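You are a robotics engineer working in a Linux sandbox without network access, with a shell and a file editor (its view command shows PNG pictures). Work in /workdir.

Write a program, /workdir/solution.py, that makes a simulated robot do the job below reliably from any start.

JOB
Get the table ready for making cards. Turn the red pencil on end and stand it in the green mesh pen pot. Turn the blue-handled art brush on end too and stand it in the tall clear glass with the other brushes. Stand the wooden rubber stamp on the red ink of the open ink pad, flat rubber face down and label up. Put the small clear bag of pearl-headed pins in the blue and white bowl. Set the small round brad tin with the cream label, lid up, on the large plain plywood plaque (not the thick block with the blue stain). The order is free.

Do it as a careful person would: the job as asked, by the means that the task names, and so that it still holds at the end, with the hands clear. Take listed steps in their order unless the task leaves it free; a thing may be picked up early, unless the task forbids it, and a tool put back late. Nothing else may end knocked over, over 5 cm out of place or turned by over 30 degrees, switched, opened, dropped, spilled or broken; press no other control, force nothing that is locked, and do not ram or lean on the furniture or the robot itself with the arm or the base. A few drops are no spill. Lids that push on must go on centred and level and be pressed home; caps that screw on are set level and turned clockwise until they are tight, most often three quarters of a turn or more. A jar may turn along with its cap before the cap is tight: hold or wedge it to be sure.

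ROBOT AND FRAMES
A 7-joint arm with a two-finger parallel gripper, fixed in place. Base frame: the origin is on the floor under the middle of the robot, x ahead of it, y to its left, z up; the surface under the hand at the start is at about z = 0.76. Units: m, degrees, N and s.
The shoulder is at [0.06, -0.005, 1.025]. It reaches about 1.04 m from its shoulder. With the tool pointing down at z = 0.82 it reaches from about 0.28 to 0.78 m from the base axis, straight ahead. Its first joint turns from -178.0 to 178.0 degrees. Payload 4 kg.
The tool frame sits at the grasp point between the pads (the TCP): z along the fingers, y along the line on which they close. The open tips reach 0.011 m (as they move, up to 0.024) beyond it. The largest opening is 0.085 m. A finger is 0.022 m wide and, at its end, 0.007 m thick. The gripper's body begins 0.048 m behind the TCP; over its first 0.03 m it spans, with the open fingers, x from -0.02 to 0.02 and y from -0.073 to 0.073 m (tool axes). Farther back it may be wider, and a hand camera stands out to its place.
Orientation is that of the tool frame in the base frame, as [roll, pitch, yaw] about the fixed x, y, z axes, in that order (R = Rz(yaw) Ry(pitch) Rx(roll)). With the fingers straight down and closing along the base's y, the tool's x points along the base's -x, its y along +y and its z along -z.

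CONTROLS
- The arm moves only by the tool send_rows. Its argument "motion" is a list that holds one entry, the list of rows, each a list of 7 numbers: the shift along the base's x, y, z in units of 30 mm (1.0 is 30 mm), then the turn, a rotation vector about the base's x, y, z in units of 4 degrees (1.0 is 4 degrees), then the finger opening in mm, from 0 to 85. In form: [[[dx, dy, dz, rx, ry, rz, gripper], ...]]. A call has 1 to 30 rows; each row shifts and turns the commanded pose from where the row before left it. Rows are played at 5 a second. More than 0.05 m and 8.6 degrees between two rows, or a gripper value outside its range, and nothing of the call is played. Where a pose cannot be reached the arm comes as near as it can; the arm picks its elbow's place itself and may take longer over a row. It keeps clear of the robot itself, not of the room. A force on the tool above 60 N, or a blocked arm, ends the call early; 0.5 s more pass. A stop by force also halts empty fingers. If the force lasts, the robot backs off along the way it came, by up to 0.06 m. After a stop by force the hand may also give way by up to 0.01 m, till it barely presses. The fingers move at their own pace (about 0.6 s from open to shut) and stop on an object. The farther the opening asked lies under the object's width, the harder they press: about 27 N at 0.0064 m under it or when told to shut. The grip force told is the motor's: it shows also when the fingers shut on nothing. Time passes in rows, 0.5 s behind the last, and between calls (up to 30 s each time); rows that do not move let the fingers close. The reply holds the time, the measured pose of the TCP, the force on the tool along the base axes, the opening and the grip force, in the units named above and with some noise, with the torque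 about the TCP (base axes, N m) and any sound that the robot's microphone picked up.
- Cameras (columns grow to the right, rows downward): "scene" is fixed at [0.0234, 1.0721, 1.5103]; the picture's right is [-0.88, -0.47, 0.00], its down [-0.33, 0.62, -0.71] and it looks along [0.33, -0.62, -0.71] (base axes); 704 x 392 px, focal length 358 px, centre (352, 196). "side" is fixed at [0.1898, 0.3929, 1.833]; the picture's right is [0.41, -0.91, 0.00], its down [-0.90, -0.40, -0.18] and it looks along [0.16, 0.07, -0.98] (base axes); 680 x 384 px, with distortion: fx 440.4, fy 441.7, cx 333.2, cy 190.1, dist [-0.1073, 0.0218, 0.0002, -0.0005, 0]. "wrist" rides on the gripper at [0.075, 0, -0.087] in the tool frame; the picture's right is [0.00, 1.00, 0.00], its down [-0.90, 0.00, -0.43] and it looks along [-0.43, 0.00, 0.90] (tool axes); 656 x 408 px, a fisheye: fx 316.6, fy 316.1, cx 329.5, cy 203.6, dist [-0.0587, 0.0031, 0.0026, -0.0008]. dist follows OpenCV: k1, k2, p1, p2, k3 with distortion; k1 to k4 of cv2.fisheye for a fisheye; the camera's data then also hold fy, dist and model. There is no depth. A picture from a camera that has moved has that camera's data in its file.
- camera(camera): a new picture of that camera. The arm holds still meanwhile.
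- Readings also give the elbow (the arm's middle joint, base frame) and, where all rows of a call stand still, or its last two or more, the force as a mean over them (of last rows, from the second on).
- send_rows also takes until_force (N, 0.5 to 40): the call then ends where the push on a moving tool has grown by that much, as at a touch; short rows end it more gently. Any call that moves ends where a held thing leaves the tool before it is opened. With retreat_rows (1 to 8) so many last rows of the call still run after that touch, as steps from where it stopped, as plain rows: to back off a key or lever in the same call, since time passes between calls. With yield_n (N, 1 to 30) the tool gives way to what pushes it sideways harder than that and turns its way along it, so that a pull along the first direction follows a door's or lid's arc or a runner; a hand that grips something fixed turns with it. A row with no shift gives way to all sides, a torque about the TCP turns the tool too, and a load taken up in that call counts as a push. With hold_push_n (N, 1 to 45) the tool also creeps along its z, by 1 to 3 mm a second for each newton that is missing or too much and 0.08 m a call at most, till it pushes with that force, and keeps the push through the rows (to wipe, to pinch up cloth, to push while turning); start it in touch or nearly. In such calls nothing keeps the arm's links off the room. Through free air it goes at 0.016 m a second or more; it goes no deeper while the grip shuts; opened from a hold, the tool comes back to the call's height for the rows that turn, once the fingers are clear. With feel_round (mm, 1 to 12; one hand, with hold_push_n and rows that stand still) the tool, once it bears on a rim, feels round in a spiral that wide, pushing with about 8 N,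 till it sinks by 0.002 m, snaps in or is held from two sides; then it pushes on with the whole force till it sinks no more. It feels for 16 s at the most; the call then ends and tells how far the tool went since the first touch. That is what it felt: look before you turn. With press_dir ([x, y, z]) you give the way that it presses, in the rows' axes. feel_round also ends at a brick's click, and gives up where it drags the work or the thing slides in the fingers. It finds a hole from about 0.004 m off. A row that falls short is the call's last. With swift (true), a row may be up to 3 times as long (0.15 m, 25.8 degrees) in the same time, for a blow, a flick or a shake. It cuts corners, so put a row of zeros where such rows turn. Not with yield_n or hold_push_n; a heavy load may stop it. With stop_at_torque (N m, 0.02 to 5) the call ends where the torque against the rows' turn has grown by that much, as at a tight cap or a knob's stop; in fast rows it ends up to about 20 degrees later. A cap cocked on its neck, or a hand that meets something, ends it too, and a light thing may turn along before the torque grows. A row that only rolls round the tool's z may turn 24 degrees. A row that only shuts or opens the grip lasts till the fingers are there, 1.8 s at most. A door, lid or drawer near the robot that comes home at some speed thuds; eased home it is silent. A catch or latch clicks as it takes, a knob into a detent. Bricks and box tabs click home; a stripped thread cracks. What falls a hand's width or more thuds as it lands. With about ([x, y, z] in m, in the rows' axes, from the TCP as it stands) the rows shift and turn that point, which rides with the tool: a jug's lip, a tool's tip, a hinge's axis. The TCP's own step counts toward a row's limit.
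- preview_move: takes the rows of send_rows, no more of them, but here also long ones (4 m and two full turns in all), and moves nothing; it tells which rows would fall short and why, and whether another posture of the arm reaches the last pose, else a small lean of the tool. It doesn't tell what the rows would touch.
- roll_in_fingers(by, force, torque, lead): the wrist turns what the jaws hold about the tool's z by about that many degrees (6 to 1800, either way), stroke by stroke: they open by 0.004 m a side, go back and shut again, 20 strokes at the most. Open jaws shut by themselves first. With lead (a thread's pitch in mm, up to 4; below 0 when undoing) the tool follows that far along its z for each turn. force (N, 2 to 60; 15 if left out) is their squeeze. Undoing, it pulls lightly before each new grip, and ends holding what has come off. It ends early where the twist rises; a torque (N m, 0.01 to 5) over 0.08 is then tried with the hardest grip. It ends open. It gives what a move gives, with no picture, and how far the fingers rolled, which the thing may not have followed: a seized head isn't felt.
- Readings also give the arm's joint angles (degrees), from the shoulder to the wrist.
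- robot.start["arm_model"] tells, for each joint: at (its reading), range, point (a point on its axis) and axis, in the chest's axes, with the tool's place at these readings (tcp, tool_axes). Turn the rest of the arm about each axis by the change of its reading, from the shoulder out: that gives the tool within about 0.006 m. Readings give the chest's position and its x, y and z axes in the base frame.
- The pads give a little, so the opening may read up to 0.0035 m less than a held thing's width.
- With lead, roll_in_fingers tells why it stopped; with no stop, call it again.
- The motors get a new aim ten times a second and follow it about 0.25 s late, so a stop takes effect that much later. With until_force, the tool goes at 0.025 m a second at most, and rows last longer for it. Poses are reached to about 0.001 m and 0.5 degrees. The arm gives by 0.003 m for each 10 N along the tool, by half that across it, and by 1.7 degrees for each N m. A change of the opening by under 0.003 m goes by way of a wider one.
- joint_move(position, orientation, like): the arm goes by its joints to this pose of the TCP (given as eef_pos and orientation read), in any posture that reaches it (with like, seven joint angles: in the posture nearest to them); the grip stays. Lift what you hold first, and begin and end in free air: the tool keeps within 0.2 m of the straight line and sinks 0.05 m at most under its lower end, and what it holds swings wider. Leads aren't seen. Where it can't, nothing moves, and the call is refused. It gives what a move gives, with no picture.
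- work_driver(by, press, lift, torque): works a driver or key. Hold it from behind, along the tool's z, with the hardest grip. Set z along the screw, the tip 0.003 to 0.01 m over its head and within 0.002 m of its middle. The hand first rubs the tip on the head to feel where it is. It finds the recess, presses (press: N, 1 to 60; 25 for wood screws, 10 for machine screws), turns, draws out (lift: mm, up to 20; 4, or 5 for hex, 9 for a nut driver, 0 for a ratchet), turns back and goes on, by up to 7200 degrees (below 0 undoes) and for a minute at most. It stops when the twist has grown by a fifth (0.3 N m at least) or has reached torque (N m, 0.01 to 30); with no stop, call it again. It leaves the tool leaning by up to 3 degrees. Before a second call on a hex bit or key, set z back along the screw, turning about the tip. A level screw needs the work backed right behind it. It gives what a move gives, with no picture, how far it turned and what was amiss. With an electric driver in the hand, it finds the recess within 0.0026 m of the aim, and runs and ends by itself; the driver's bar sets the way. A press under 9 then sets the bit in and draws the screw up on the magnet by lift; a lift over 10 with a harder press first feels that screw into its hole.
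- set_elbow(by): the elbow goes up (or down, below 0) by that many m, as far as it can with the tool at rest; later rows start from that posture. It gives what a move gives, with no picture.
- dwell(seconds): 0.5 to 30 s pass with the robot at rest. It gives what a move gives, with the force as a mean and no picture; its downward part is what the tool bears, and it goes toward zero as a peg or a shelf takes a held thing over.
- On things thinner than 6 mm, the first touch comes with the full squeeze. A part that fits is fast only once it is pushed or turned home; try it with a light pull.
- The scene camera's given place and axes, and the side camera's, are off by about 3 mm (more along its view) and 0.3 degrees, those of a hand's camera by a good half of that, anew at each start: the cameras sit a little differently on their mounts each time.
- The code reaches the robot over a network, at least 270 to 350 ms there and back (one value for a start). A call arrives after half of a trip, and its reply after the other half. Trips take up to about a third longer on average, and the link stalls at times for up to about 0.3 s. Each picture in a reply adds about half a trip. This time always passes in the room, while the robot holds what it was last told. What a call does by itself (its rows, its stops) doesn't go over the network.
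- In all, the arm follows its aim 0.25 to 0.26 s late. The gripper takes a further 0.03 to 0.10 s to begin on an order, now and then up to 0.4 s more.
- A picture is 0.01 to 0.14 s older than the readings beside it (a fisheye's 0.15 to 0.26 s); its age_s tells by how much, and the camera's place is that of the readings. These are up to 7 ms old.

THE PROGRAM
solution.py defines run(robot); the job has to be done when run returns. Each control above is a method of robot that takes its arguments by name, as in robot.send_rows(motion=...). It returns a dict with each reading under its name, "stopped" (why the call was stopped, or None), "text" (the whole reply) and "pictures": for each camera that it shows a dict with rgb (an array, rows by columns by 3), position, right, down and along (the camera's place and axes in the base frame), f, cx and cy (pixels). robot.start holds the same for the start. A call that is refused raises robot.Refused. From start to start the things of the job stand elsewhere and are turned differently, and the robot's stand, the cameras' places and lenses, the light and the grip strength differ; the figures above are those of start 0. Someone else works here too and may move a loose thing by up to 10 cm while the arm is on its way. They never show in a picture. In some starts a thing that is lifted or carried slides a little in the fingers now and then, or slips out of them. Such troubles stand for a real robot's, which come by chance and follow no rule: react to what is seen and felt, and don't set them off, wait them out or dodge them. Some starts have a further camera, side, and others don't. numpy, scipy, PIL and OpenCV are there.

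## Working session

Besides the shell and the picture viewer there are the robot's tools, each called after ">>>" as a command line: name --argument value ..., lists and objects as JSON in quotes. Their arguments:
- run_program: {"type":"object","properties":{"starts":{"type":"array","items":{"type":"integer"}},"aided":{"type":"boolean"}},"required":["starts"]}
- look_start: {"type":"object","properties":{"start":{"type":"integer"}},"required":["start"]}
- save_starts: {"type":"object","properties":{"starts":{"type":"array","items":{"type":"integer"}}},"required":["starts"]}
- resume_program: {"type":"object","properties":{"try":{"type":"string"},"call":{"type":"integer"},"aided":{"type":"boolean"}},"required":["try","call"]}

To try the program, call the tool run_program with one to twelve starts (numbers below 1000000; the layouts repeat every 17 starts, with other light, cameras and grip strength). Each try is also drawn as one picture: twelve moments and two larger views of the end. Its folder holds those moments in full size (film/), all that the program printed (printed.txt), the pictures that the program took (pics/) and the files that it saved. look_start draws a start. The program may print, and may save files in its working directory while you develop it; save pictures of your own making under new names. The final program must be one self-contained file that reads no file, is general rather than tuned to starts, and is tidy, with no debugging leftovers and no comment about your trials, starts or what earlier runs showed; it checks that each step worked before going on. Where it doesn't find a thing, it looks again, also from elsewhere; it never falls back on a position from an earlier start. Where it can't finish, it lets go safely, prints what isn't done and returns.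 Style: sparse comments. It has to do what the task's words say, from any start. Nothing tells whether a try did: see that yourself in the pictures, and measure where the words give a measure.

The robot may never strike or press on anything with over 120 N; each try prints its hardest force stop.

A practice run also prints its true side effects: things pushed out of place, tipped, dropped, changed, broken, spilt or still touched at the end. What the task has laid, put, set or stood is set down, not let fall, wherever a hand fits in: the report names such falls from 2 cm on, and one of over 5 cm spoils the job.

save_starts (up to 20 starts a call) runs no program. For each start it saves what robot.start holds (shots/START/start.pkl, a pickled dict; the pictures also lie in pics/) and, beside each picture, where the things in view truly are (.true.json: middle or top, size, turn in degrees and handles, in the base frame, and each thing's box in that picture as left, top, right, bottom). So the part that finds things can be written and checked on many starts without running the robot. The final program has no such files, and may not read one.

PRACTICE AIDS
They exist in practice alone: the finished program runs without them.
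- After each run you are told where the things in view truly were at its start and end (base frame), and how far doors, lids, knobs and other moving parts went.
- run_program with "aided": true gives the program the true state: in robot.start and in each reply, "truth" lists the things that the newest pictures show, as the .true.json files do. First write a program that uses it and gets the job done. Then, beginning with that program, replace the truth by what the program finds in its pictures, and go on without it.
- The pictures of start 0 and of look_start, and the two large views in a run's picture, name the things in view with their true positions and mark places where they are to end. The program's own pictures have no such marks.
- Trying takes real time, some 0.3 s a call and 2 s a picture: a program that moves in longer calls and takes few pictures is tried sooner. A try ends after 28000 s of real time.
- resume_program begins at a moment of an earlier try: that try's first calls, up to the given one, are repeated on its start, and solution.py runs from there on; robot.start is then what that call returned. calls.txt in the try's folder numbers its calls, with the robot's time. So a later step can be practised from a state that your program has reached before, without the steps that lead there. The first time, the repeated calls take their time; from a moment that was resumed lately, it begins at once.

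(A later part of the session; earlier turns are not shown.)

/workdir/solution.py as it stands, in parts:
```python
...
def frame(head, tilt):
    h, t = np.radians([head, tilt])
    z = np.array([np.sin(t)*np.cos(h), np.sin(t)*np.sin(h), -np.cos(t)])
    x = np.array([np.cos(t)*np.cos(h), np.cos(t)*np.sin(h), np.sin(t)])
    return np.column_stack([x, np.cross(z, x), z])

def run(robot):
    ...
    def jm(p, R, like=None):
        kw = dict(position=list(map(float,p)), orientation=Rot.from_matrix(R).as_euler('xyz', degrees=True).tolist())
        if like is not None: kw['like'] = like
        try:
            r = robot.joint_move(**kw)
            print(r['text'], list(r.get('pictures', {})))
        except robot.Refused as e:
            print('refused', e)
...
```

View /workdir/v/a.png

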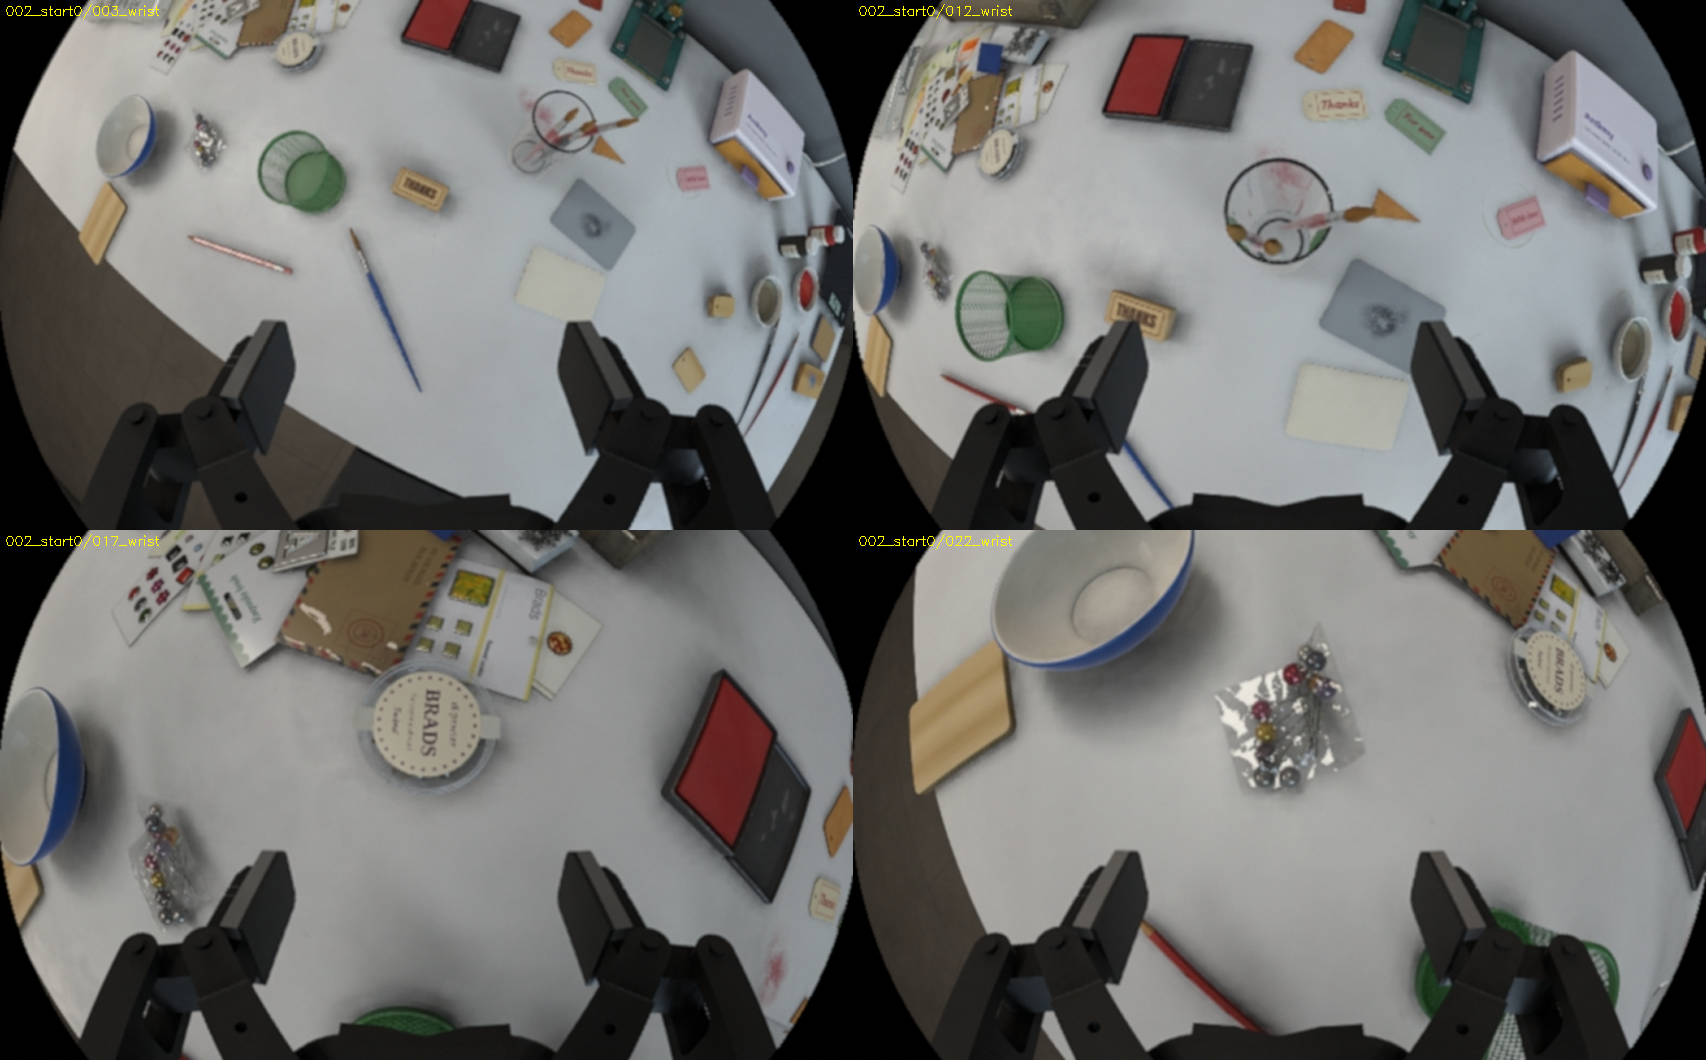

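View /workdir/v/b.png

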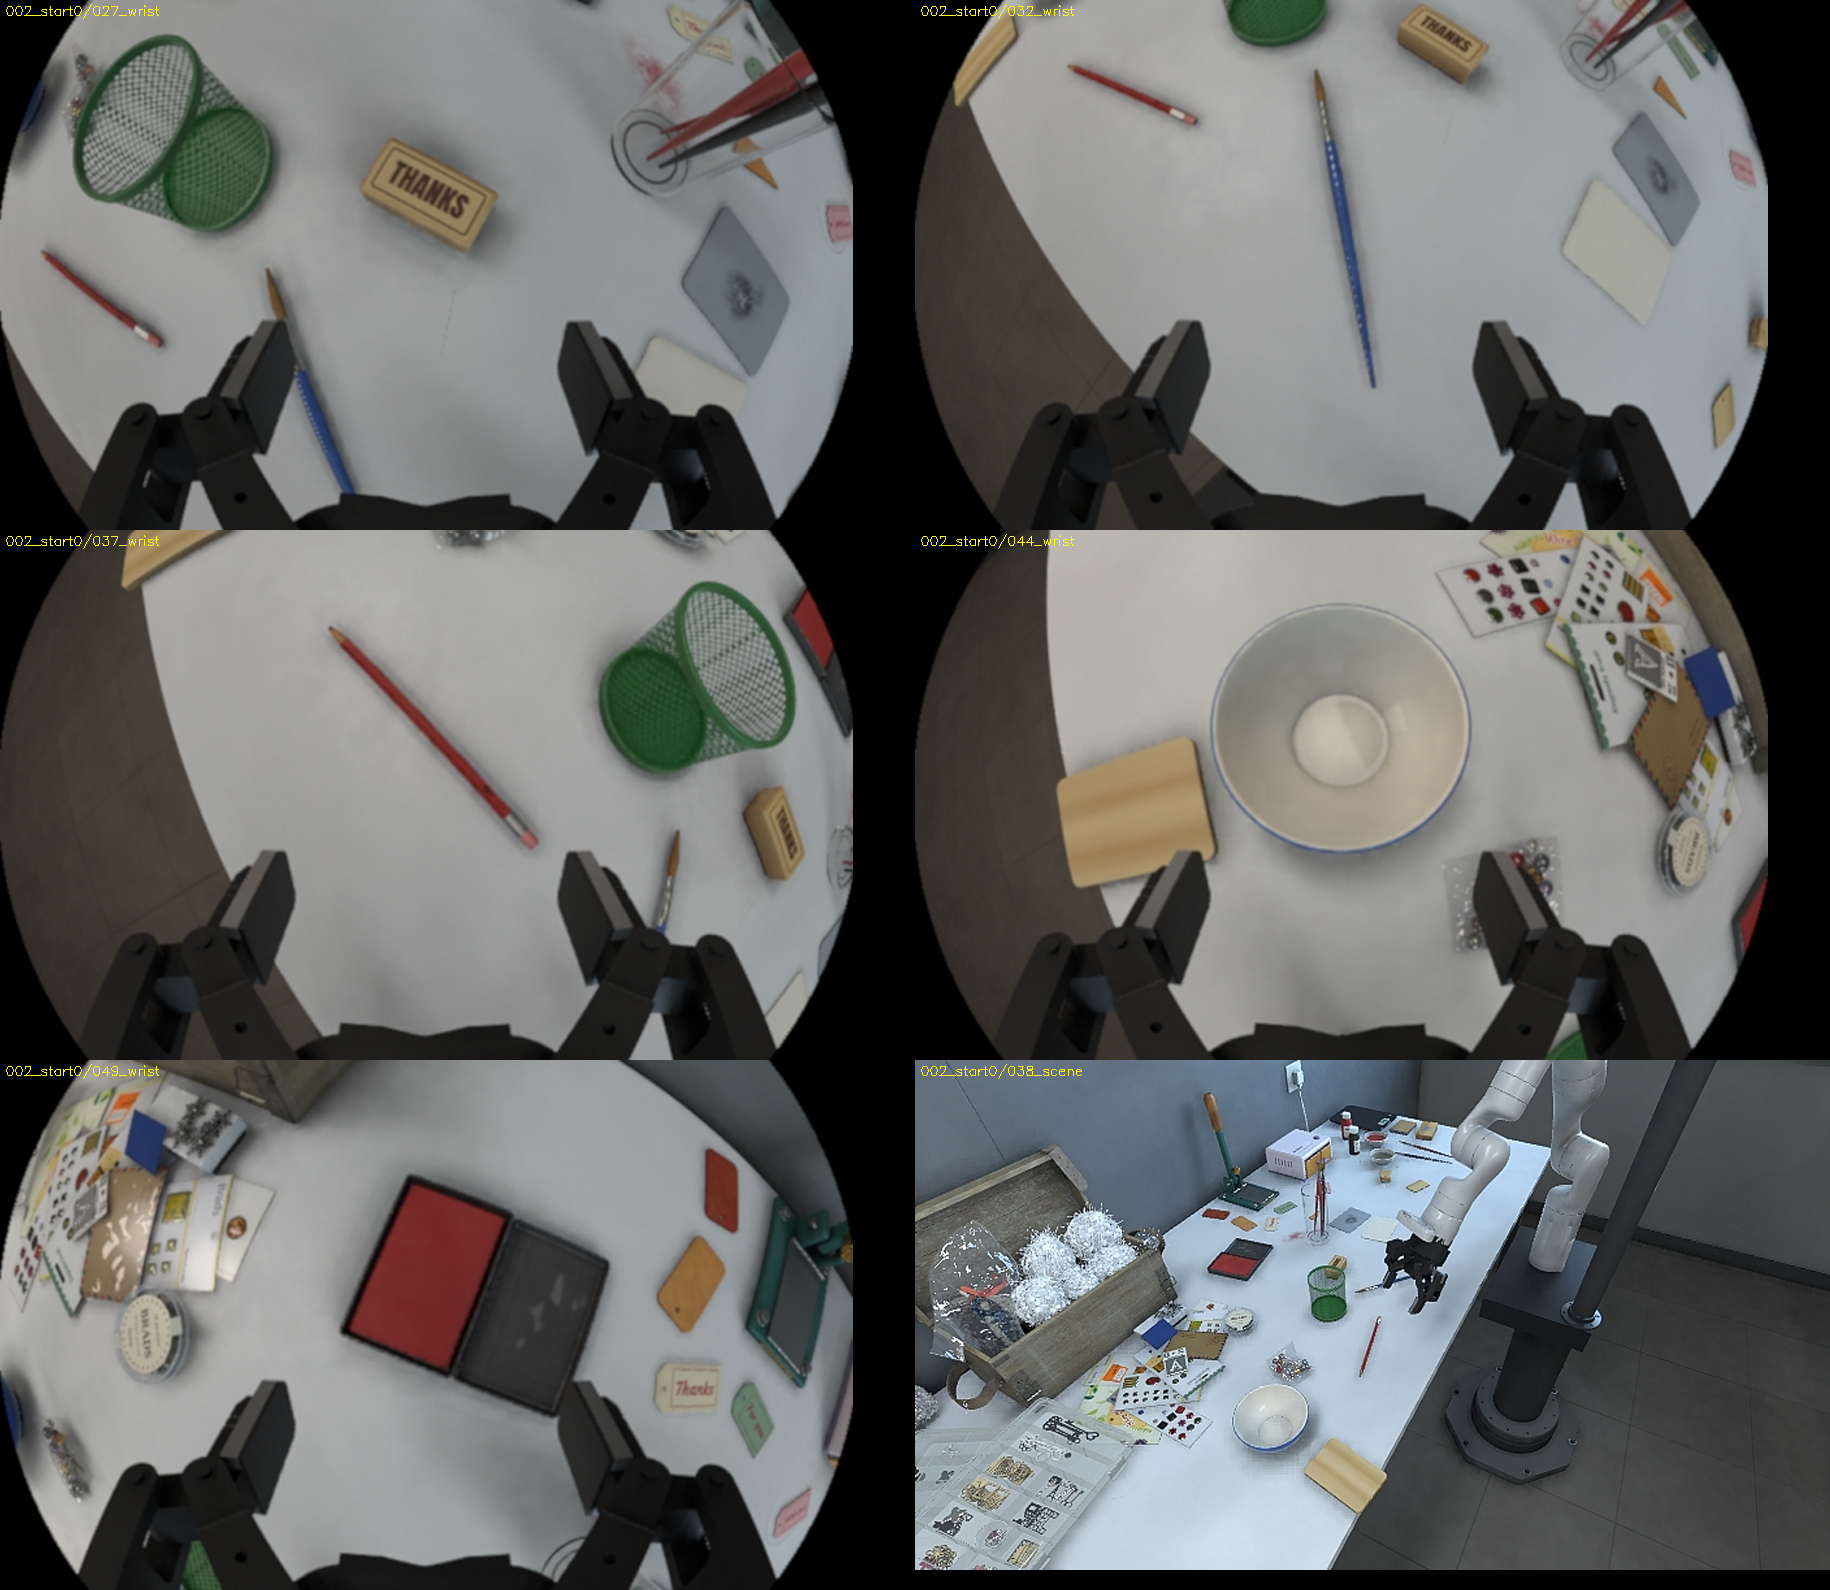

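```bash
mkdir -p /workdir/src && cd /workdir && cat > src/a_geometry.py <<'E'
"""Gets the table ready for making cards: stamp, tin, bag, brush and pencil go to their places.

A pose of the tool is [x, y, z, head, tilt, side]: head is the bearing of the hand camera, tilt
leans the fingers toward that bearing, side leans them across it (metres and degrees).
"""
from dataclasses import dataclass, field, replace

import cv2
import numpy as np
from scipy import ndimage, optimize
from scipy.spatial import cKDTree
from scipy.spatial.transform import Rotation

TABLE = 0.76
UP = np.array([0.0, 0.0, 1.0])
SHOULDER = np.array([0.06, 0.0, 1.025])
CAMERA = np.array([0.075, 0.0, -0.087])
OPEN = 0.085


class Trouble(Exception):
    """A step did not work; the thing is looked for again and the step is tried anew."""


# ---------------------------------------------------------------- geometry

def wrap(angle, period=360.0):
    return (angle + period / 2) % period - period / 2


def bearing(v):
    v = np.asarray(v)
    return np.degrees(np.arctan2(v[..., 1], v[..., 0]))


def outward(p):
    return bearing(np.asarray(p)[..., :2] - SHOULDER[:2])


def level(angle):
    a = np.radians(angle)
    return np.stack([np.cos(a), np.sin(a), np.zeros_like(a)], -1)


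def unit(v):
    return v / np.linalg.norm(v, axis=-1, keepdims=True)


def spin(angle):
    return Rotation.from_euler("z", angle, degrees=True).as_matrix()


def axes(pose):
    pose = np.asarray(pose, float)
    euler = np.stack([pose[..., 5] + 180, -pose[..., 4], pose[..., 3]], -1).reshape(-1, 3)
    return Rotation.from_euler("xyz", euler, degrees=True).as_matrix().reshape(pose.shape[:-1] + (3, 3))


def pose_of(position, matrix):
    roll, pitch, yaw = Rotation.from_matrix(matrix).as_euler("xyz", degrees=True)
    return np.array([*position, yaw, -pitch, wrap(roll - 180)])


def pose_with(local, place, head, tilt, side=0.0):
    """The pose that brings the point `local` of the tool frame to `place`."""
    pose = np.array([0, 0, 0, head, tilt, side], float)
    pose[:3] = place - axes(pose) @ local
    return pose


def shifted(pose, by):
    return np.asarray(pose) + np.r_[by, 0, 0, 0]


def to_base(pose, local):
    pose = np.asarray(pose)
    return pose[..., None, :3] + local @ np.swapaxes(axes(pose), -1, -2)


def to_tool(pose, points):
    return (points - pose[:3]) @ axes(pose)


def ring(radius, z, count=None):
    count = count or max(8, int(radius * 1300))
    return radius * level(np.arange(count) * 360 / count) + z * UP


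def line(a, b, step=0.005):
    return np.linspace(a, b, int(np.linalg.norm(np.subtract(b, a)) / step) + 2)


def sheet(length, width, z, step=0.005):
    x, y = np.meshgrid(line(-length / 2, length / 2, step), line(-width / 2, width / 2, step))
    return np.column_stack([x.ravel(), y.ravel(), np.full(x.size, z)])


def sampled(waypoints, step=0.04, turn=7.5):
    """Poses along straight legs between the waypoints, without the first one."""
    out = []
    for a, b in zip(waypoints[:-1], waypoints[1:]):
        n = int(np.ceil(max(np.linalg.norm(b[:3] - a[:3]) / step, np.linalg.norm(b[3:] - a[3:]) / turn, 1e-6)))
        out += list(np.linspace(a, b, n + 1)[1:])
    return np.array(out)


# ---------------------------------------------------------------- the arm and the hand

class Arm:
    """Kinematics of the arm, for many postures at once."""

    def __init__(self, start):
        model = start["arm_model"]
        chest, chest_axes = np.array(start["chest position"]), np.array(start["chest axes"])
        self.home = np.radians(model["at"])
        self.low, self.high = np.radians(model["range"]).T
        self.points = chest + np.array(model["point"]) @ chest_axes
        self.axes = unit(np.array(model["axis"]) @ chest_axes)
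        self.tcp = chest + np.array(model["tcp"]) @ chest_axes
        self.tool = Rotation.from_euler("xyz", start["orientation"], degrees=True).as_matrix()

    def forward(self, q):
        turn, shift = np.tile(np.eye(3), (len(q), 1, 1)), np.zeros((len(q), 3))
        points, directions = [], []
        for i, (point, axis) in enumerate(zip(self.points, self.axes)):
            points.append(turn @ point + shift)
            directions.append(turn @ axis)
            turn = turn @ Rotation.from_rotvec(np.outer(q[:, i] - self.home[i], axis)).as_matrix()
            shift = points[-1] - turn @ point
        return turn @ self.tcp + shift, turn @ self.tool, np.stack(points, 1), np.stack(directions, 1)

    def guess(self, poses, flip):
        """An elbow-up posture; `flip` chooses between the two ways that the wrist can bend."""
        upper, fore, hand = 0.421, 0.314, 0.31
        goal = axes(poses)
        wrist = poses[:, :3] - hand * goal[:, :, 2] - SHOULDER
        span = np.clip(np.linalg.norm(wrist, axis=1), 0.25, upper + fore - 0.005)
        q = np.zeros((len(poses), 7))
        q[:, 0] = np.arctan2(wrist[:, 1], wrist[:, 0])
        q[:, 3] = np.arccos((span ** 2 - upper ** 2 - fore ** 2) / (2 * upper * fore))
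        q[:, 1] = (np.arctan2(np.hypot(wrist[:, 0], wrist[:, 1]), wrist[:, 2])
                   - np.arctan2(fore * np.sin(q[:, 3]), upper + fore * np.cos(q[:, 3])))
        _, straight, _, directions = self.forward(q)
        roll, bend = directions[:, 4], directions[:, 5]
        basis = np.stack([np.cross(bend, roll), bend, roll], -1)
        rest = np.swapaxes(basis, 1, 2) @ goal @ np.swapaxes(straight, 1, 2) @ basis
        sign = -1 if flip else 1
        q[:, 4] = np.arctan2(sign * rest[:, 1, 2], sign * rest[:, 0, 2])
        q[:, 5] = sign * np.arccos(np.clip(rest[:, 2, 2], -1, 1))
        q[:, 6] = np.arctan2(sign * rest[:, 2, 1], -sign * rest[:, 2, 0])
        return q

    def solve(self, poses, q, rounds=25):
        """Returns postures near q and their room to the joint limits (degrees; below 0 if unreached)."""
        goal = axes(poses)
        ease = np.radians([25, 25, 25, 20, 25, 20, 25])
        q = np.clip(q, self.low, self.high)
        for i in range(rounds + 1):
            position, matrix, points, directions = self.forward(q)
            error = np.hstack([poses[:, :3] - position,
                               0.3 * Rotation.from_matrix(goal @ np.swapaxes(matrix, 1, 2)).as_rotvec()])
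            if i == rounds:
                break
            jac = np.concatenate([np.cross(directions, position[:, None] - points), 0.3 * directions], 2)
            pull = np.maximum(self.low + ease - q, 0) - np.maximum(q - self.high + ease, 0)
            pull[:, 2] -= 0.1 * q[:, 2]
            pull *= 0.4 * (i < rounds - 3)
            left = error - np.einsum("nij,ni->nj", jac, pull)
            step = pull + (jac @ np.linalg.solve(np.swapaxes(jac, 1, 2) @ jac + 3e-4 * np.eye(6), left[..., None]))[..., 0]
            q = np.clip(q + np.clip(step, -0.3, 0.3), self.low, self.high)
        room = np.degrees(np.minimum(q - self.low, self.high - q))
        room[:, 3] = np.minimum(room[:, 3], np.degrees(q[:, 3]) - 14)
        return q, np.where(np.linalg.norm(error, axis=1) < 0.003, room.min(1), -1.0)

    def postures(self, *stages):
        """For each chain of poses, the posture at its first pose that leaves the most room along it."""
        best, most = None, None
        for flip in (False, True):
            first, room = self.solve(stages[0], self.guess(stages[0], flip))
            q = first
            for poses in stages[1:]:
                q, more = self.solve(poses, q, 12)
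                room = np.minimum(room, more)
            room = np.minimum(room, 25 - 0.02 * np.degrees(np.abs(first[:, 4])))
            best = first if best is None else np.where((room > most)[:, None], first, best)
            most = room if most is None else np.maximum(room, most)
        return best, most

    def forearm(self, q):
        points = self.forward(q)[2]
        return points[:, None, 5] + np.linspace(0, 1, 8)[:, None] * (points[:, None, 3] - points[:, None, 5])


def tip_reach(width):
    """How far the finger tips stand beyond the TCP."""
    return np.sqrt(0.0575 ** 2 - (0.037 - (OPEN - width) / 2) ** 2) - 0.033


def hand_balls(width):
    """The hand as balls [x, y, z, radius] in the tool frame."""
    tip, half, shut = tip_reach(width), width / 2, 1 - width / OPEN
    knuckle = np.array([0.062 - 0.007 * shut, -0.087 + 0.024 * shut])
    joint = np.array([half + 0.0255, tip - 0.051])
    pivot = np.array([half + 0.0075, tip - 0.0445])
    pad = np.array([half + 0.0037, tip - 0.0037])
    parts = [(pad, pad - [0, 0.032], (-0.0073, 0, 0.0073), 0.0039),
             (pad + [0.006, -0.018], joint, (-0.007, 0, 0.007), 0.007),
             (joint, knuckle, (-0.007, 0.007), 0.008),
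             (knuckle, (0.03, -0.083), (-0.007, 0.007), 0.009),
             (pivot, (0.013, -0.077), (-0.013, 0, 0.013), 0.007)]
    balls = [[x, s * y, z, r] for a, b, xs, r in parts for y, z in line(a, b, 1.5 * r) for x in xs for s in (-1, 1)]
    balls += [[x, y, -0.085, 0.022] for x in (-0.012, 0.012) for y in (-0.022, 0, 0.022)]
    balls += [[0, 0, -0.115, 0.043]] + [[0, 0, z, 0.048] for z in np.arange(-0.15, -0.32, -0.032)]
    balls += [[0.083, 0, -0.104, 0.03], [0.05, 0, -0.12, 0.02]]
    balls += [[0.06, y, -0.155, 0.022] for y in (-0.03, 0, 0.03)]
    return np.array(balls)


def clearance(poses, balls, obstacles):
    """The least gap between the balls and the obstacle points at each pose, up to 0.08 m."""
    gaps = obstacles.query(to_base(poses, balls[:, :3]), distance_upper_bound=0.13)[0] - balls[:, 3]
    return np.minimum(gaps.min(-1), 0.08)


def lowest(poses, balls):
    return (to_base(poses, balls[:, :3])[..., 2] - balls[:, 3]).min(-1)
E
cat > /tmp/t.py <<'E'
exec(open('src/a_geometry.py').read())
import pickle,time
d=pickle.load(open('shots/0/start.pkl','rb'))
A=Arm(d)
q=np.radians([[55.0, 26.6, -7.5, 66.0, 4.9, 57.8, -2.8],[39.6, 39.7, 21.9, 44.4, -18.1, 68.0, 8.0]])
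p,R,pts,dirs=A.forward(q); print(p,[pose_of(a,b) for a,b in zip(p,R)])
p,R,pts,dirs=A.forward(np.zeros((1,7))); print(p.round(3),R.round(2),pts.round(3),dirs.round(2))
P=np.array([[.5,.2,.8,h,t,0] for h in range(-180,180,30) for t in (0,30,50,-45)],float)
for flip in (0,1):
    g=A.guess(P,flip); p,R,_,_=A.forward(g); print(np.abs(p-P[:,:3]).max(), np.abs(R-axes(P)).max())
t=time.time(); q,room=A.postures(P,P+[0,0,.1,0,0,0]); print(time.time()-t)
np.set_printoptions(suppress=True,linewidth=200)
print(np.c_[P[:,3:5],np.degrees(q),room].round(0))
print(len(hand_balls(.03)))
E
python3 /tmp/t.py
```

```text
[[0.39319757 0.56298002 1.12010385]
 [0.68484921 0.38455401 1.12002446]] [array([ 0.39319757,  0.56298002,  1.12010385, 59.5978777 , 29.84012527,
       -0.19159476]), array([ 0.68484921,  0.38455401,  1.12002446, 31.76470865, 30.04921983,
        0.16008507])]
[[6.000e-02 1.000e-03 2.069e+00]] [[[-1. -0. -0.]
  [ 0. -1.  0.]
  [-0.  0.  1.]]] [[[ 6.000e-02 -0.000e+00  8.960e-01]
  [ 6.000e-02 -5.000e-03  1.025e+00]
  [ 6.000e-02 -1.200e-02  1.235e+00]
  [ 6.000e-02 -5.000e-03  1.446e+00]
  [ 6.000e-02  1.000e-03  1.654e+00]
  [ 6.000e-02  1.000e-03  1.760e+00]
  [ 6.000e-02  1.000e-03  1.927e+00]]] [[[ 0.  0.  1.]
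  [ 0.  1.  0.]
  [-0. -0. -1.]
  [ 0.  1.  0.]
  [-0.  0. -1.]
  [ 0.  1. -0.]
  [-0. -0. -1.]]]
0.001452069223593755 0.0006084044235473152
0.0012998563561037457 0.0005664141670140288
0.024042844772338867
[[-180.    0.   21.   41.   -5.   97.    5.   42.  151.   23.]
 [-180.   30.   11.   61.  -17.   63.    3.   86.  156.   19.]
 [-180.   50.   13.   79.  -16.   32.   -2.  117.  157.   -1.]
 [-180.  -45.   20.   48.  -30.  134.  -53.  -60. -160.   11.]
 [-150.    0.   39.   42.   23.   98.  -22.   44. -155.   17.]
 [-150.   30.   38.   63.   30.   61.  -20.   91. -161.   14.]
 [-150.   50.   29.   82.   18.   23.  -11.  117. -171.   -1.]
 [-150.  -45.   -0.   47.  -27.  140.   -8.  -49. -153.    5.]
 [-120.    0.   24.   41.   -0.   98.   -0.   42. -144.   25.]
 [-120.   30.   37.   58.    9.   67.    7.   82. -153.   22.]
 [-120.   50.   39.   75.   11.   41.   11.  110. -152.   -1.]
 [-120.  -45.    1.   43.   -0.  129. -115.   41.  -10.   16.]
 [ -90.    0.   24.   41.   -0.   98.   -0.   42. -114.   25.]
 [ -90.   30.   39.   53.    0.   80.   25.   69. -142.   25.]
 [ -90.   50.   45.   65.    0.   66. -147.  -90.   33.   19.]
 [ -90.  -45.   -3.   48.    0.  108.  -66.   51.  -32.   24.]
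 [ -60.    0.   24.   41.   -0.   98.   -0.   42.  -84.   25.]
 [ -60.   30.   43.   46.    0.   97.   39.   52. -131.   24.]
 [ -60.   50.   51.   56.    0.   92.   51.   67. -147.   24.]
 [ -60.  -45.    1.   56.    0.   84.  -41.   71.  -36.   24.]
 [ -30.    0.   24.   41.   -0.   98.    0.   42.  -54.   25.]
 [ -30.   30.   42.   40.   -0.  113.   61.   33. -127.   24.]
 [ -30.   50.   54.   49.    0.  117.  -96.  -50.   19.   23.]
 [ -30.  -45.    8.   65.    0.   61.  -26.   92.  -30.   16.]
 [   0.    0.   24.   41.   -0.   98.    0.   42.  -24.   25.]
 [   0.   30.   35.   36.    0.  125.  111.   18. -143.   20.]
 [   0.   50.   44.   47.   -1.  137.  -43.  -53.   -3.    8.]
 [   0.  -45.   16.   73.   -3.   41.  -10.  109.  -18.   -1.]
 [  30.    0.   24.   41.   -0.   98.    0.   42.    6.   25.]
 [  30.   30.   21.   35.   -0.  129.   17.  -14.   -9.   16.]
 [  30.   50.   18.   48.   -2.  144.    9.  -61.    4.    1.]
 [  30.  -45.   26.   76.    1.   35.    2.  114.    4.   -1.]
 [  60.    0.   24.   41.   -0.   98.    0.   42.   36.   25.]
 [  60.   30.   10.   37.    0.  122.  -88.   23.  133.   23.]
 [  60.   50.   -2.   47.   -1.  130.   63.  -48.   -3.   15.]
 [  60.  -45.   36.   70.    3.   48.   16.  103.   24.    5.]
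 [  90.    0.   24.   41.   -0.   98.    0.   42.   66.   25.]
 [  90.   30.    6.   42.    0.  107.  -51.   40.  127.   24.]
 [  90.   50.   -5.   51.    0.  108.  111.  -55.  -27.   23.]
 [  90.  -45.   43.   62.    0.   69.   31.   85.   33.   23.]
 [ 120.    0.   24.   41.   -0.   98.    0.   42.   96.   25.]
 [ 120.   30.    7.   48.    0.   90.  -33.   58.  135.   24.]
 [ 120.   50.   -1.   59.    0.   82.  -43.   75.  146.   24.]
 [ 120.  -45.   50.   53.    0.   93.   48.   63.   36.   24.]
 [ 150.    0.   24.   41.   -0.   98.    0.   42.  126.   25.]
 [ 150.   30.   12.   55.    0.   75.  -20.   75.  148.   25.]
 [ 150.   50.    7.   69.   -1.   56.  -27.   98.  150.   12.]
 [ 150.  -45.   51.   46.    0.  116.   81.   45.   25.   23.]]
168
```

```bash
cd /workdir && cat > src/d_pilot.py <<'E'


# ---------------------------------------------------------------- moving

class Pilot:
    """Moves the hand and keeps the latest readings."""

    def __init__(self, robot):
        self.robot = robot
        self.arm = Arm(robot.start)
        self.aim = OPEN
        self.note(robot.start)

    def note(self, reply):
        if "eef_pos" in reply:
            matrix = Rotation.from_euler("xyz", reply["orientation"], degrees=True).as_matrix()
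            self.pose = pose_of(reply["eef_pos"], matrix)
            self.width = reply["grip_width"]
            self.force = np.array(reply["ft_force"])
            self.q = np.radians(reply["joint angles"])
        return reply.get("stopped")

    def rows(self, poses):
        poses = np.vstack([self.pose, poses])
        matrices = axes(poses)
        turns = Rotation.from_matrix(matrices[1:] @ np.swapaxes(matrices[:-1], 1, 2)).as_rotvec(degrees=True)
        return np.column_stack([np.diff(poses[:, :3], axis=0) / 0.03, turns / 4,
                                np.full(len(turns), 1000 * self.aim)]).tolist()

    def play(self, poses, **options):
        """Follows the poses; returns why it stopped early, if it did."""
        for part in np.array_split(poses, -(-len(poses) // 30)):
            stopped = self.note(self.robot.send_rows(motion=[self.rows(part)], **options))
            if stopped:
                return stopped
        return None

    def near(self, goal):
        goal = np.array(goal, float)
        goal[3] = self.pose[3] + wrap(goal[3] - self.pose[3])
        return goal

    def move(self, *goals, step=0.03, turn=6.0):
        stopped = self.play(sampled([self.pose] + [self.near(g) for g in goals], step, turn))
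        if stopped:
            raise Trouble(f"a move was stopped ({stopped})")

    def feel(self, goal, force=4.0, step=0.004):
        """Moves toward the goal until something is touched, and tells whether it was."""
        return self.play(sampled([self.pose, self.near(goal)], step, 3.0), until_force=force)

    def fingers(self, width, rows=1):
        aims = np.linspace(self.width, width, rows + 1)[1:]
        self.aim = width
        self.note(self.robot.send_rows(motion=[[[0, 0, 0, 0, 0, 0, 1000 * min(w, OPEN)] for w in aims]]))

    def reaches(self, waypoints):
        poses = sampled([self.pose] + list(waypoints), 0.12, 25.0)
        try:
            return "fall short" not in self.robot.preview_move(motion=[self.rows(poses)])["text"]
        except self.robot.Refused:
            return False

    def jump(self, pose, q):
        orientation = Rotation.from_matrix(axes(pose)).as_euler("xyz", degrees=True)
        try:
            stopped = self.note(self.robot.joint_move(position=pose[:3].tolist(), orientation=orientation.tolist(),
                                                      like=np.degrees(q).tolist()))
        except self.robot.Refused as refusal:
            raise Trouble(f"no way there ({refusal})")
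        if stopped:
            raise Trouble(f"a move was stopped ({stopped})")
E
cat > src/x_probe.py <<'E'


import pickle
def run(robot):
    P = Pilot(robot)
    T = {}
    for t in robot.start['truth']:
        if t.get('tilt', 0) < 45: T.setdefault(t['name'], t)
    def snap(tag):
        r = robot.camera(camera='wrist')
        print(tag, [(t['name'], t.get('centre'), t['yaw'], t.get('tilt')) for t in r['truth'] if 'bag' in t['name'] or 'tin' in t['name']])
    def go(pose):
        hi = pose.copy(); hi[2] = 1.1
        cur = P.pose.copy(); cur[2] = 1.1
        P.move(cur)
        q, room = P.arm.postures(hi[None], pose[None]); print('room', room)
        if room[0] < 0: return False
        P.jump(hi, q[0]); P.move(pose); return True
    bag = T['bag of pearl pins']; c = np.array(bag['centre'])
    for k, (h, t) in enumerate([(0, 25), (0, -25), (90, -25), (180, -25), (270, -25)]):
        pose = pose_with(CAMERA + .15*np.array([-.43, 0, .9]), c, bag['yaw']+h, t)
        if go(pose): snap(f'bag {h} {t}')
    for h in (0, 90):
        pose = pose_with(np.array([0, 0, .02]), np.array([c[0], c[1], .766]), bag['yaw']+h+180, 0)
        go(shifted(pose, .08*UP))
        print(P.feel(pose), P.pose, P.force)
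        snap('at')
        P.fingers(0); print('width', h, P.width, P.force); snap('shut')
        P.move(shifted(P.pose, .03*UP)); print('width', h, P.width, P.force); snap('lifted')
        print(P.feel(shifted(P.pose, -.035*UP), 3, .002), P.pose, P.force)
        P.fingers(OPEN); P.move(shifted(P.pose, .08*UP)); snap('left')
E
cat src/a_geometry.py src/d_pilot.py src/x_probe.py > solution.py
```

```text
(no output)
```

>>> run_program --starts '[3]' --aided true

```text
start 3: the program ran to its end; ended at 102 s after 43 calls; force stops 0; side effects: none; picture: runs/003_start3/film.png
truly, at the start (base frame, m): pencil middle [0.297, -0.148, 0.764], turned 99.0 degrees; pen pot middle [0.681, -0.045, 0.809], turned 2.0 degrees; art brush middle [0.506, 0.014, 0.765], turned -19.0 degrees; tall glass middle [0.806, -0.108, 0.835], turned 5.0 degrees; rubber stamp middle [0.587, -0.087, 0.774], turned -34.0 degrees; ink pad top [0.81, 0.07, 0.774], turned -179.0 degrees; bag of pearl pins middle [0.441, 0.273, 0.783], turned 173.0 degrees; cereal bowl middle [0.421, 0.63, 0.79], turned 2.0 degrees; round brad tin middle [0.706, 0.221, 0.769], turned -138.0 degrees; plywood plaque middle [0.461, 0.408, 0.764], turned -122.0 degrees
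truly, at the end (base frame, m): pencil middle [0.297, -0.148, 0.764], turned 99.0 degrees; pen pot middle [0.681, -0.045, 0.809], turned 2.0 degrees; art brush middle [0.506, 0.014, 0.765], turned -19.0 degrees; tall glass middle [0.806, -0.108, 0.835], turned 5.0 degrees; rubber stamp middle [0.587, -0.087, 0.774], turned -34.0 degrees; ink pad top [0.81, 0.07, 0.774], turned -179.0 degrees; bag of pearl pins middle [0.444, 0.279, 0.783], turned 173.0 degrees; cereal bowl middle [0.421, 0.63, 0.79], turned 2.0 degrees; round brad tin middle [0.706, 0.221, 0.769], turned -138.0 degrees; plywood plaque middle [0.461, 0.408, 0.764], turned -122.0 degrees; brad middle [0.682, 0.23, 0.768], turned -40.0 degrees; brad middle [0.683, 0.219, 0.768], turned -72.0 degrees; brad middle [0.693, 0.244, 0.768], turned 159.0 degrees; brad middle [0.685, 0.209, 0.768], turned -116.0 degrees; brad middle [0.697, 0.223, 0.768], turned 21.0 degrees; brad middle [0.7, 0.199, 0.768], turned 75.0 degrees
rl pins', [0.441, 0.273, 0.783], 173.0, 0), ('round brad tin', [0.706, 0.221, 0.769], -138.0, 0), ('brad tin lid', [0.706, 0.221, 0.777], -138.0, 0)]
room [24.52388406]
bag 90 -25 [('bag of pearl pins', [0.441, 0.273, 0.783], 173.0, 0), ('round brad tin', [0.706, 0.221, 0.769], -138.0, 0)]
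room [1.1369566]
bag 180 -25 [('bag of pearl pins', [0.441, 0.273, 0.783], 173.0, 0), ('round brad tin', [0.706, 0.221, 0.769], -138.0, 0), ('brad tin lid', [0.706, 0.221, 0.777], -138.0, 0)]
room [3.19347964]
bag 270 -25 [('bag of pearl pins', [0.441, 0.273, 0.783], 173.0, 0), ('round brad tin', [0.706, 0.221, 0.769], -138.0, 0)]
room [24.99868121]
None [ 0.4389  0.2707  0.7891 -7.3     0.1    -0.1   ] [-1.3  0.  -0.1]
at [('bag of pearl pins', [0.441, 0.273, 0.783], 173.0, 0), ('round brad tin', [0.706, 0.221, 0.769], -138.0, 0), ('brad tin lid', [0.706, 0.221, 0.777], -138.0, 0)]
width 0 0.0426 [0.1 0.4 3.1]
shut [('bag of pearl pins', [0.442, 0.279, 0.783], 173.0, 0), ('round brad tin', [0.706, 0.221, 0.769], -138.0, 0), ('brad tin lid', [0.706, 0.221, 0.777], -138.0, 0)]
width 0 0.0426 [ 0.2  0.  -0.1]
lifted [('bag of pearl pins', [0.442, 0.278, 0.812], 173.0, 1), ('round brad tin', [0.706, 0.221, 0.769], -138.0, 0), ('brad tin lid', [0.706, 0.221, 0.777], -138.0, 0)]
stopped in row 18: the force on the tool changed by as much as was asked; the commanded pose now lies on the row's line, as far along as the tool got [ 0.4389  0.2717  0.7897 -7.2     0.2     0.2   ] [1.  0.3 1.1]
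left [('bag of pearl pins', [0.441, 0.279, 0.783], 173.0, 0), ('round brad tin', [0.706, 0.221, 0.769], -138.0, 0), ('brad tin lid', [0.706, 0.221, 0.777], -138.0, 0)]
room [24.99940947]
None [ 0.443   0.2709  0.7881 82.8    -0.3     0.1   ] [ 0.5  0.5 -0.1]
at [('bag of pearl pins', [0.441, 0.279, 0.783], 173.0, 0), ('round brad tin', [0.706, 0.221, 0.769], -138.0, 0)]
width 90 0.0598 [ 0.3  0.6 -0.5]
shut [('bag of pearl pins', [0.444, 0.279, 0.783], 173.0, 0), ('round brad tin', [0.706, 0.221, 0.769], -138.0, 0)]
width 90 0.0598 [-0.1  0.3 -0.5]
lifted [('bag of pearl pins', [0.445, 0.279, 0.812], 173.0, 0), ('round brad tin', [0.706, 0.221, 0.769], -138.0, 0)]
stopped in row 17: the force on the tool changed by as much as was asked; the commanded pose now lies on the row's line, as far along as the tool got [ 0.4428  0.2711  0.7887 82.8    -0.3     0.1   ] [ 0.5 -0.6 -0.4]
left [('bag of pearl pins', [0.444, 0.279, 0.783], 173.0, 0), ('round brad tin', [0.706, 0.221, 0.769], -138.0, 0)]
```

```bash
cd /workdir; P=runs/003_start3/pics; ls $P/*wrist.png | wc -l; python3 - <<'E'
import cv2,glob,numpy as np
fs=sorted(glob.glob('runs/003_start3/pics/*wrist.png'))[1:]
ims=[cv2.resize(cv2.imread(f)[70:370,180:480],None,fx=1.3,fy=1.3) for f in fs]
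ims=ims[:5]+[ims[i] for i in (5,6,7,9,10)]
cv2.imwrite('v/a.png',np.vstack([np.hstack(ims[:5]),np.hstack(ims[5:10])]))
E
```

```text
13
```

View /workdir/v/a.png

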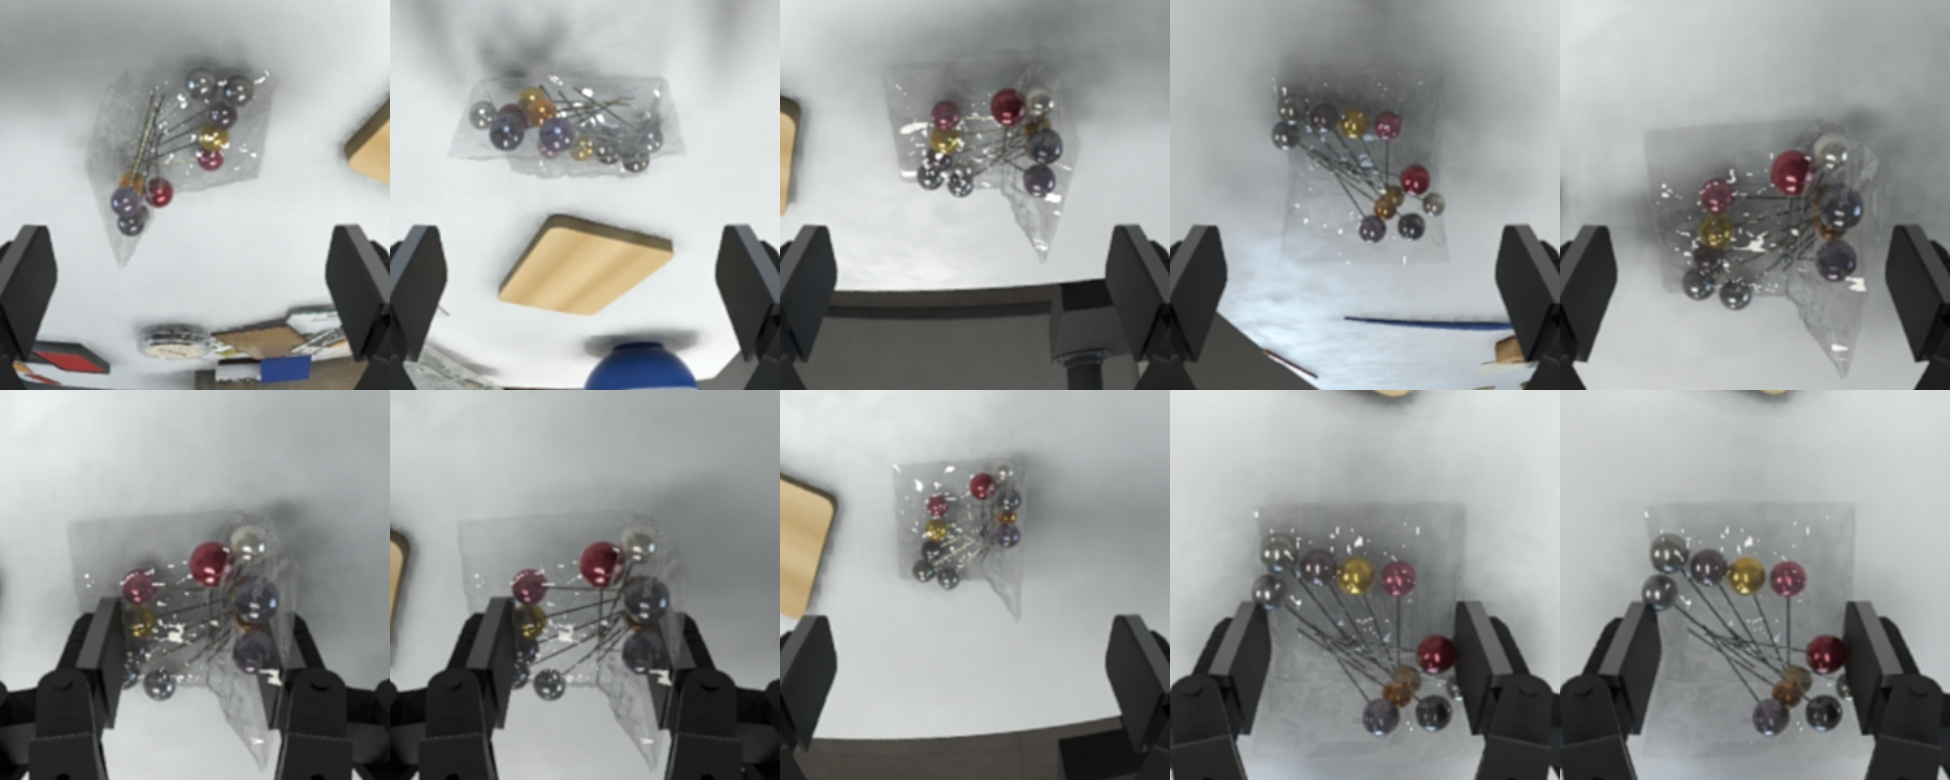

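```bash
cd /workdir && cat > src/b_view.py <<'E'


# ---------------------------------------------------------------- pictures

def ramp(value, start, end):
    return np.clip((value - start) / (end - start), 0, 1).astype(np.float32)


def disc_kernel(size):
    return cv2.getStructuringElement(cv2.MORPH_ELLIPSE, (size, size))


class View:
    """A picture of the hand camera, with its geometry and its colours relative to the white table."""

    def __init__(self, picture, pose, width):
        self.pose = pose
        self.position = np.array(picture["position"], float)
        self.matrix = np.array([picture["right"], picture["down"], picture["along"]], float)
        self.focal = np.array([picture["f"], picture["fy"]])
        self.centre = np.array([picture["cx"], picture["cy"]])
        self.dist = np.array(picture["dist"], float)
        self.rgb = np.asarray(picture["rgb"], np.float32)

    def project(self, points):
        local = (points - self.position) @ self.matrix.T
        across = np.hypot(local[..., 0], local[..., 1]) + 1e-9
        angle = np.minimum(np.arctan2(across, local[..., 2]), 1.4)
        bent = angle * np.polyval([*self.dist[::-1], 1], angle ** 2)
        return (local[..., :2] * (bent / across)[..., None] * self.focal + self.centre).astype(np.float32)

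    def rays(self, pixels):
        flat = cv2.fisheye.undistortPoints(((np.array(pixels, float) - self.centre) / self.focal).reshape(-1, 1, 2),
                                           np.eye(3), self.dist)[:, 0]
        return unit(np.column_stack([flat, np.ones(len(flat))]) @ self.matrix)
E
cat > /tmp/t.py <<'E'
exec(open('src/a_geometry.py').read()); exec(open('src/b_view.py').read())
import glob,json
fs=sorted(glob.glob('runs/003_start3/pics/*wrist.png'))[1:5]
V=[]
for f in fs:
    p=json.load(open(f[:-3]+'json')); p['rgb']=cv2.imread(f)[...,::-1]; V.append(View(p,None,None))
obs={'greyA':[(203,86),(262,140),(181,182),(116,134)],'greyB':[(237,92),(245,160),(150,176),(123,110)],'pg':[(222,116),(217,153),(158,161),(153,118)],
'gold':[(214,139),(191,148),(165,141),(183,123)],'pink':[(210,159),(160,148),(166,115),(218,126)],'red':[(159,193),(122,115),(227,106),(246,181)],
'white':[None,(93,115),(260,102),(263,204)],'dark':[(132,221),(116,132),(265,146),(241,226)],'violet':[(124,204),(166,134),(260,181),(202,229)],
'olive':[None,(141,99),(257,128),(222,196)],'orange':[(128,186),(151,111),None,(216,207)],
'c1':[(122,266),(60,157),None,(278,264)],'c2':[None,(295,153),(264,262),(110,262)],'c3':[(258,178),None,(103,66),(272,76)],'c4':[(278,70),None,(118,182),(102,76)]}
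for k,o in obs.items():
    A=np.zeros((3,3));b=np.zeros(3);L=[]
    for v,px in zip(V,o):
        if px is None: continue
        px=(np.array(px)+.5)/1.3-.5+[180,70]; d=v.rays([px])[0]; M=np.eye(3)-np.outer(d,d); A+=M;b+=M@v.position;L.append((M,v.position))
    x=np.linalg.solve(A,b); e=[np.linalg.norm(M@(x-p)) for M,p in L]
    print(k,np.round(spin(-173)@(x-[.441,.273,.76])*1000,1),np.round(np.array(e)*1000,1))
E
python3 /tmp/t.py
```

```text
greyA [27.6 -4.1  3.9] [1.5 0.3 1.4 1.5]
greyB [ 23.1 -16.9   3.4] [1.9 1.6 1.7 1.8]
pg [ 11.6 -12.3   3.8] [2.3 2.3 1.9 2.1]
gold [ 0.1 -9.2  3.8] [1.8 1.8 1.4 2.3]
pink [-13.   -8.1   3.7] [1.9 1.7 1.5 1.9]
red [-25.1  14.8  11.4] [1.1 1.9 2.7 1.6]
white [-32.9  22.7  18.2] [1.8 0.9 1.7]
dark [-23.   24.8  28.1] [1.1 1.9 1.4 1.6]
violet [-7.2 25.1 29.9] [1.8 1.7 1.6 1.8]
olive [-16.1  24.2  12.7] [2.4 1.1 2.1]
orange [-12.7  26.   18.5] [1.1 2.  1.4]
c1 [-37.5  30.8  42.9] [1.2 1.8 0.9]
c2 [30.4 29.3 42.1] [1.4 0.7 1.9]
c3 [-31.7 -30.1  -1.8] [0.8 1.9 1.7]
c4 [ 31.  -31.7   0.3] [2.1 2.8 1. ]
```

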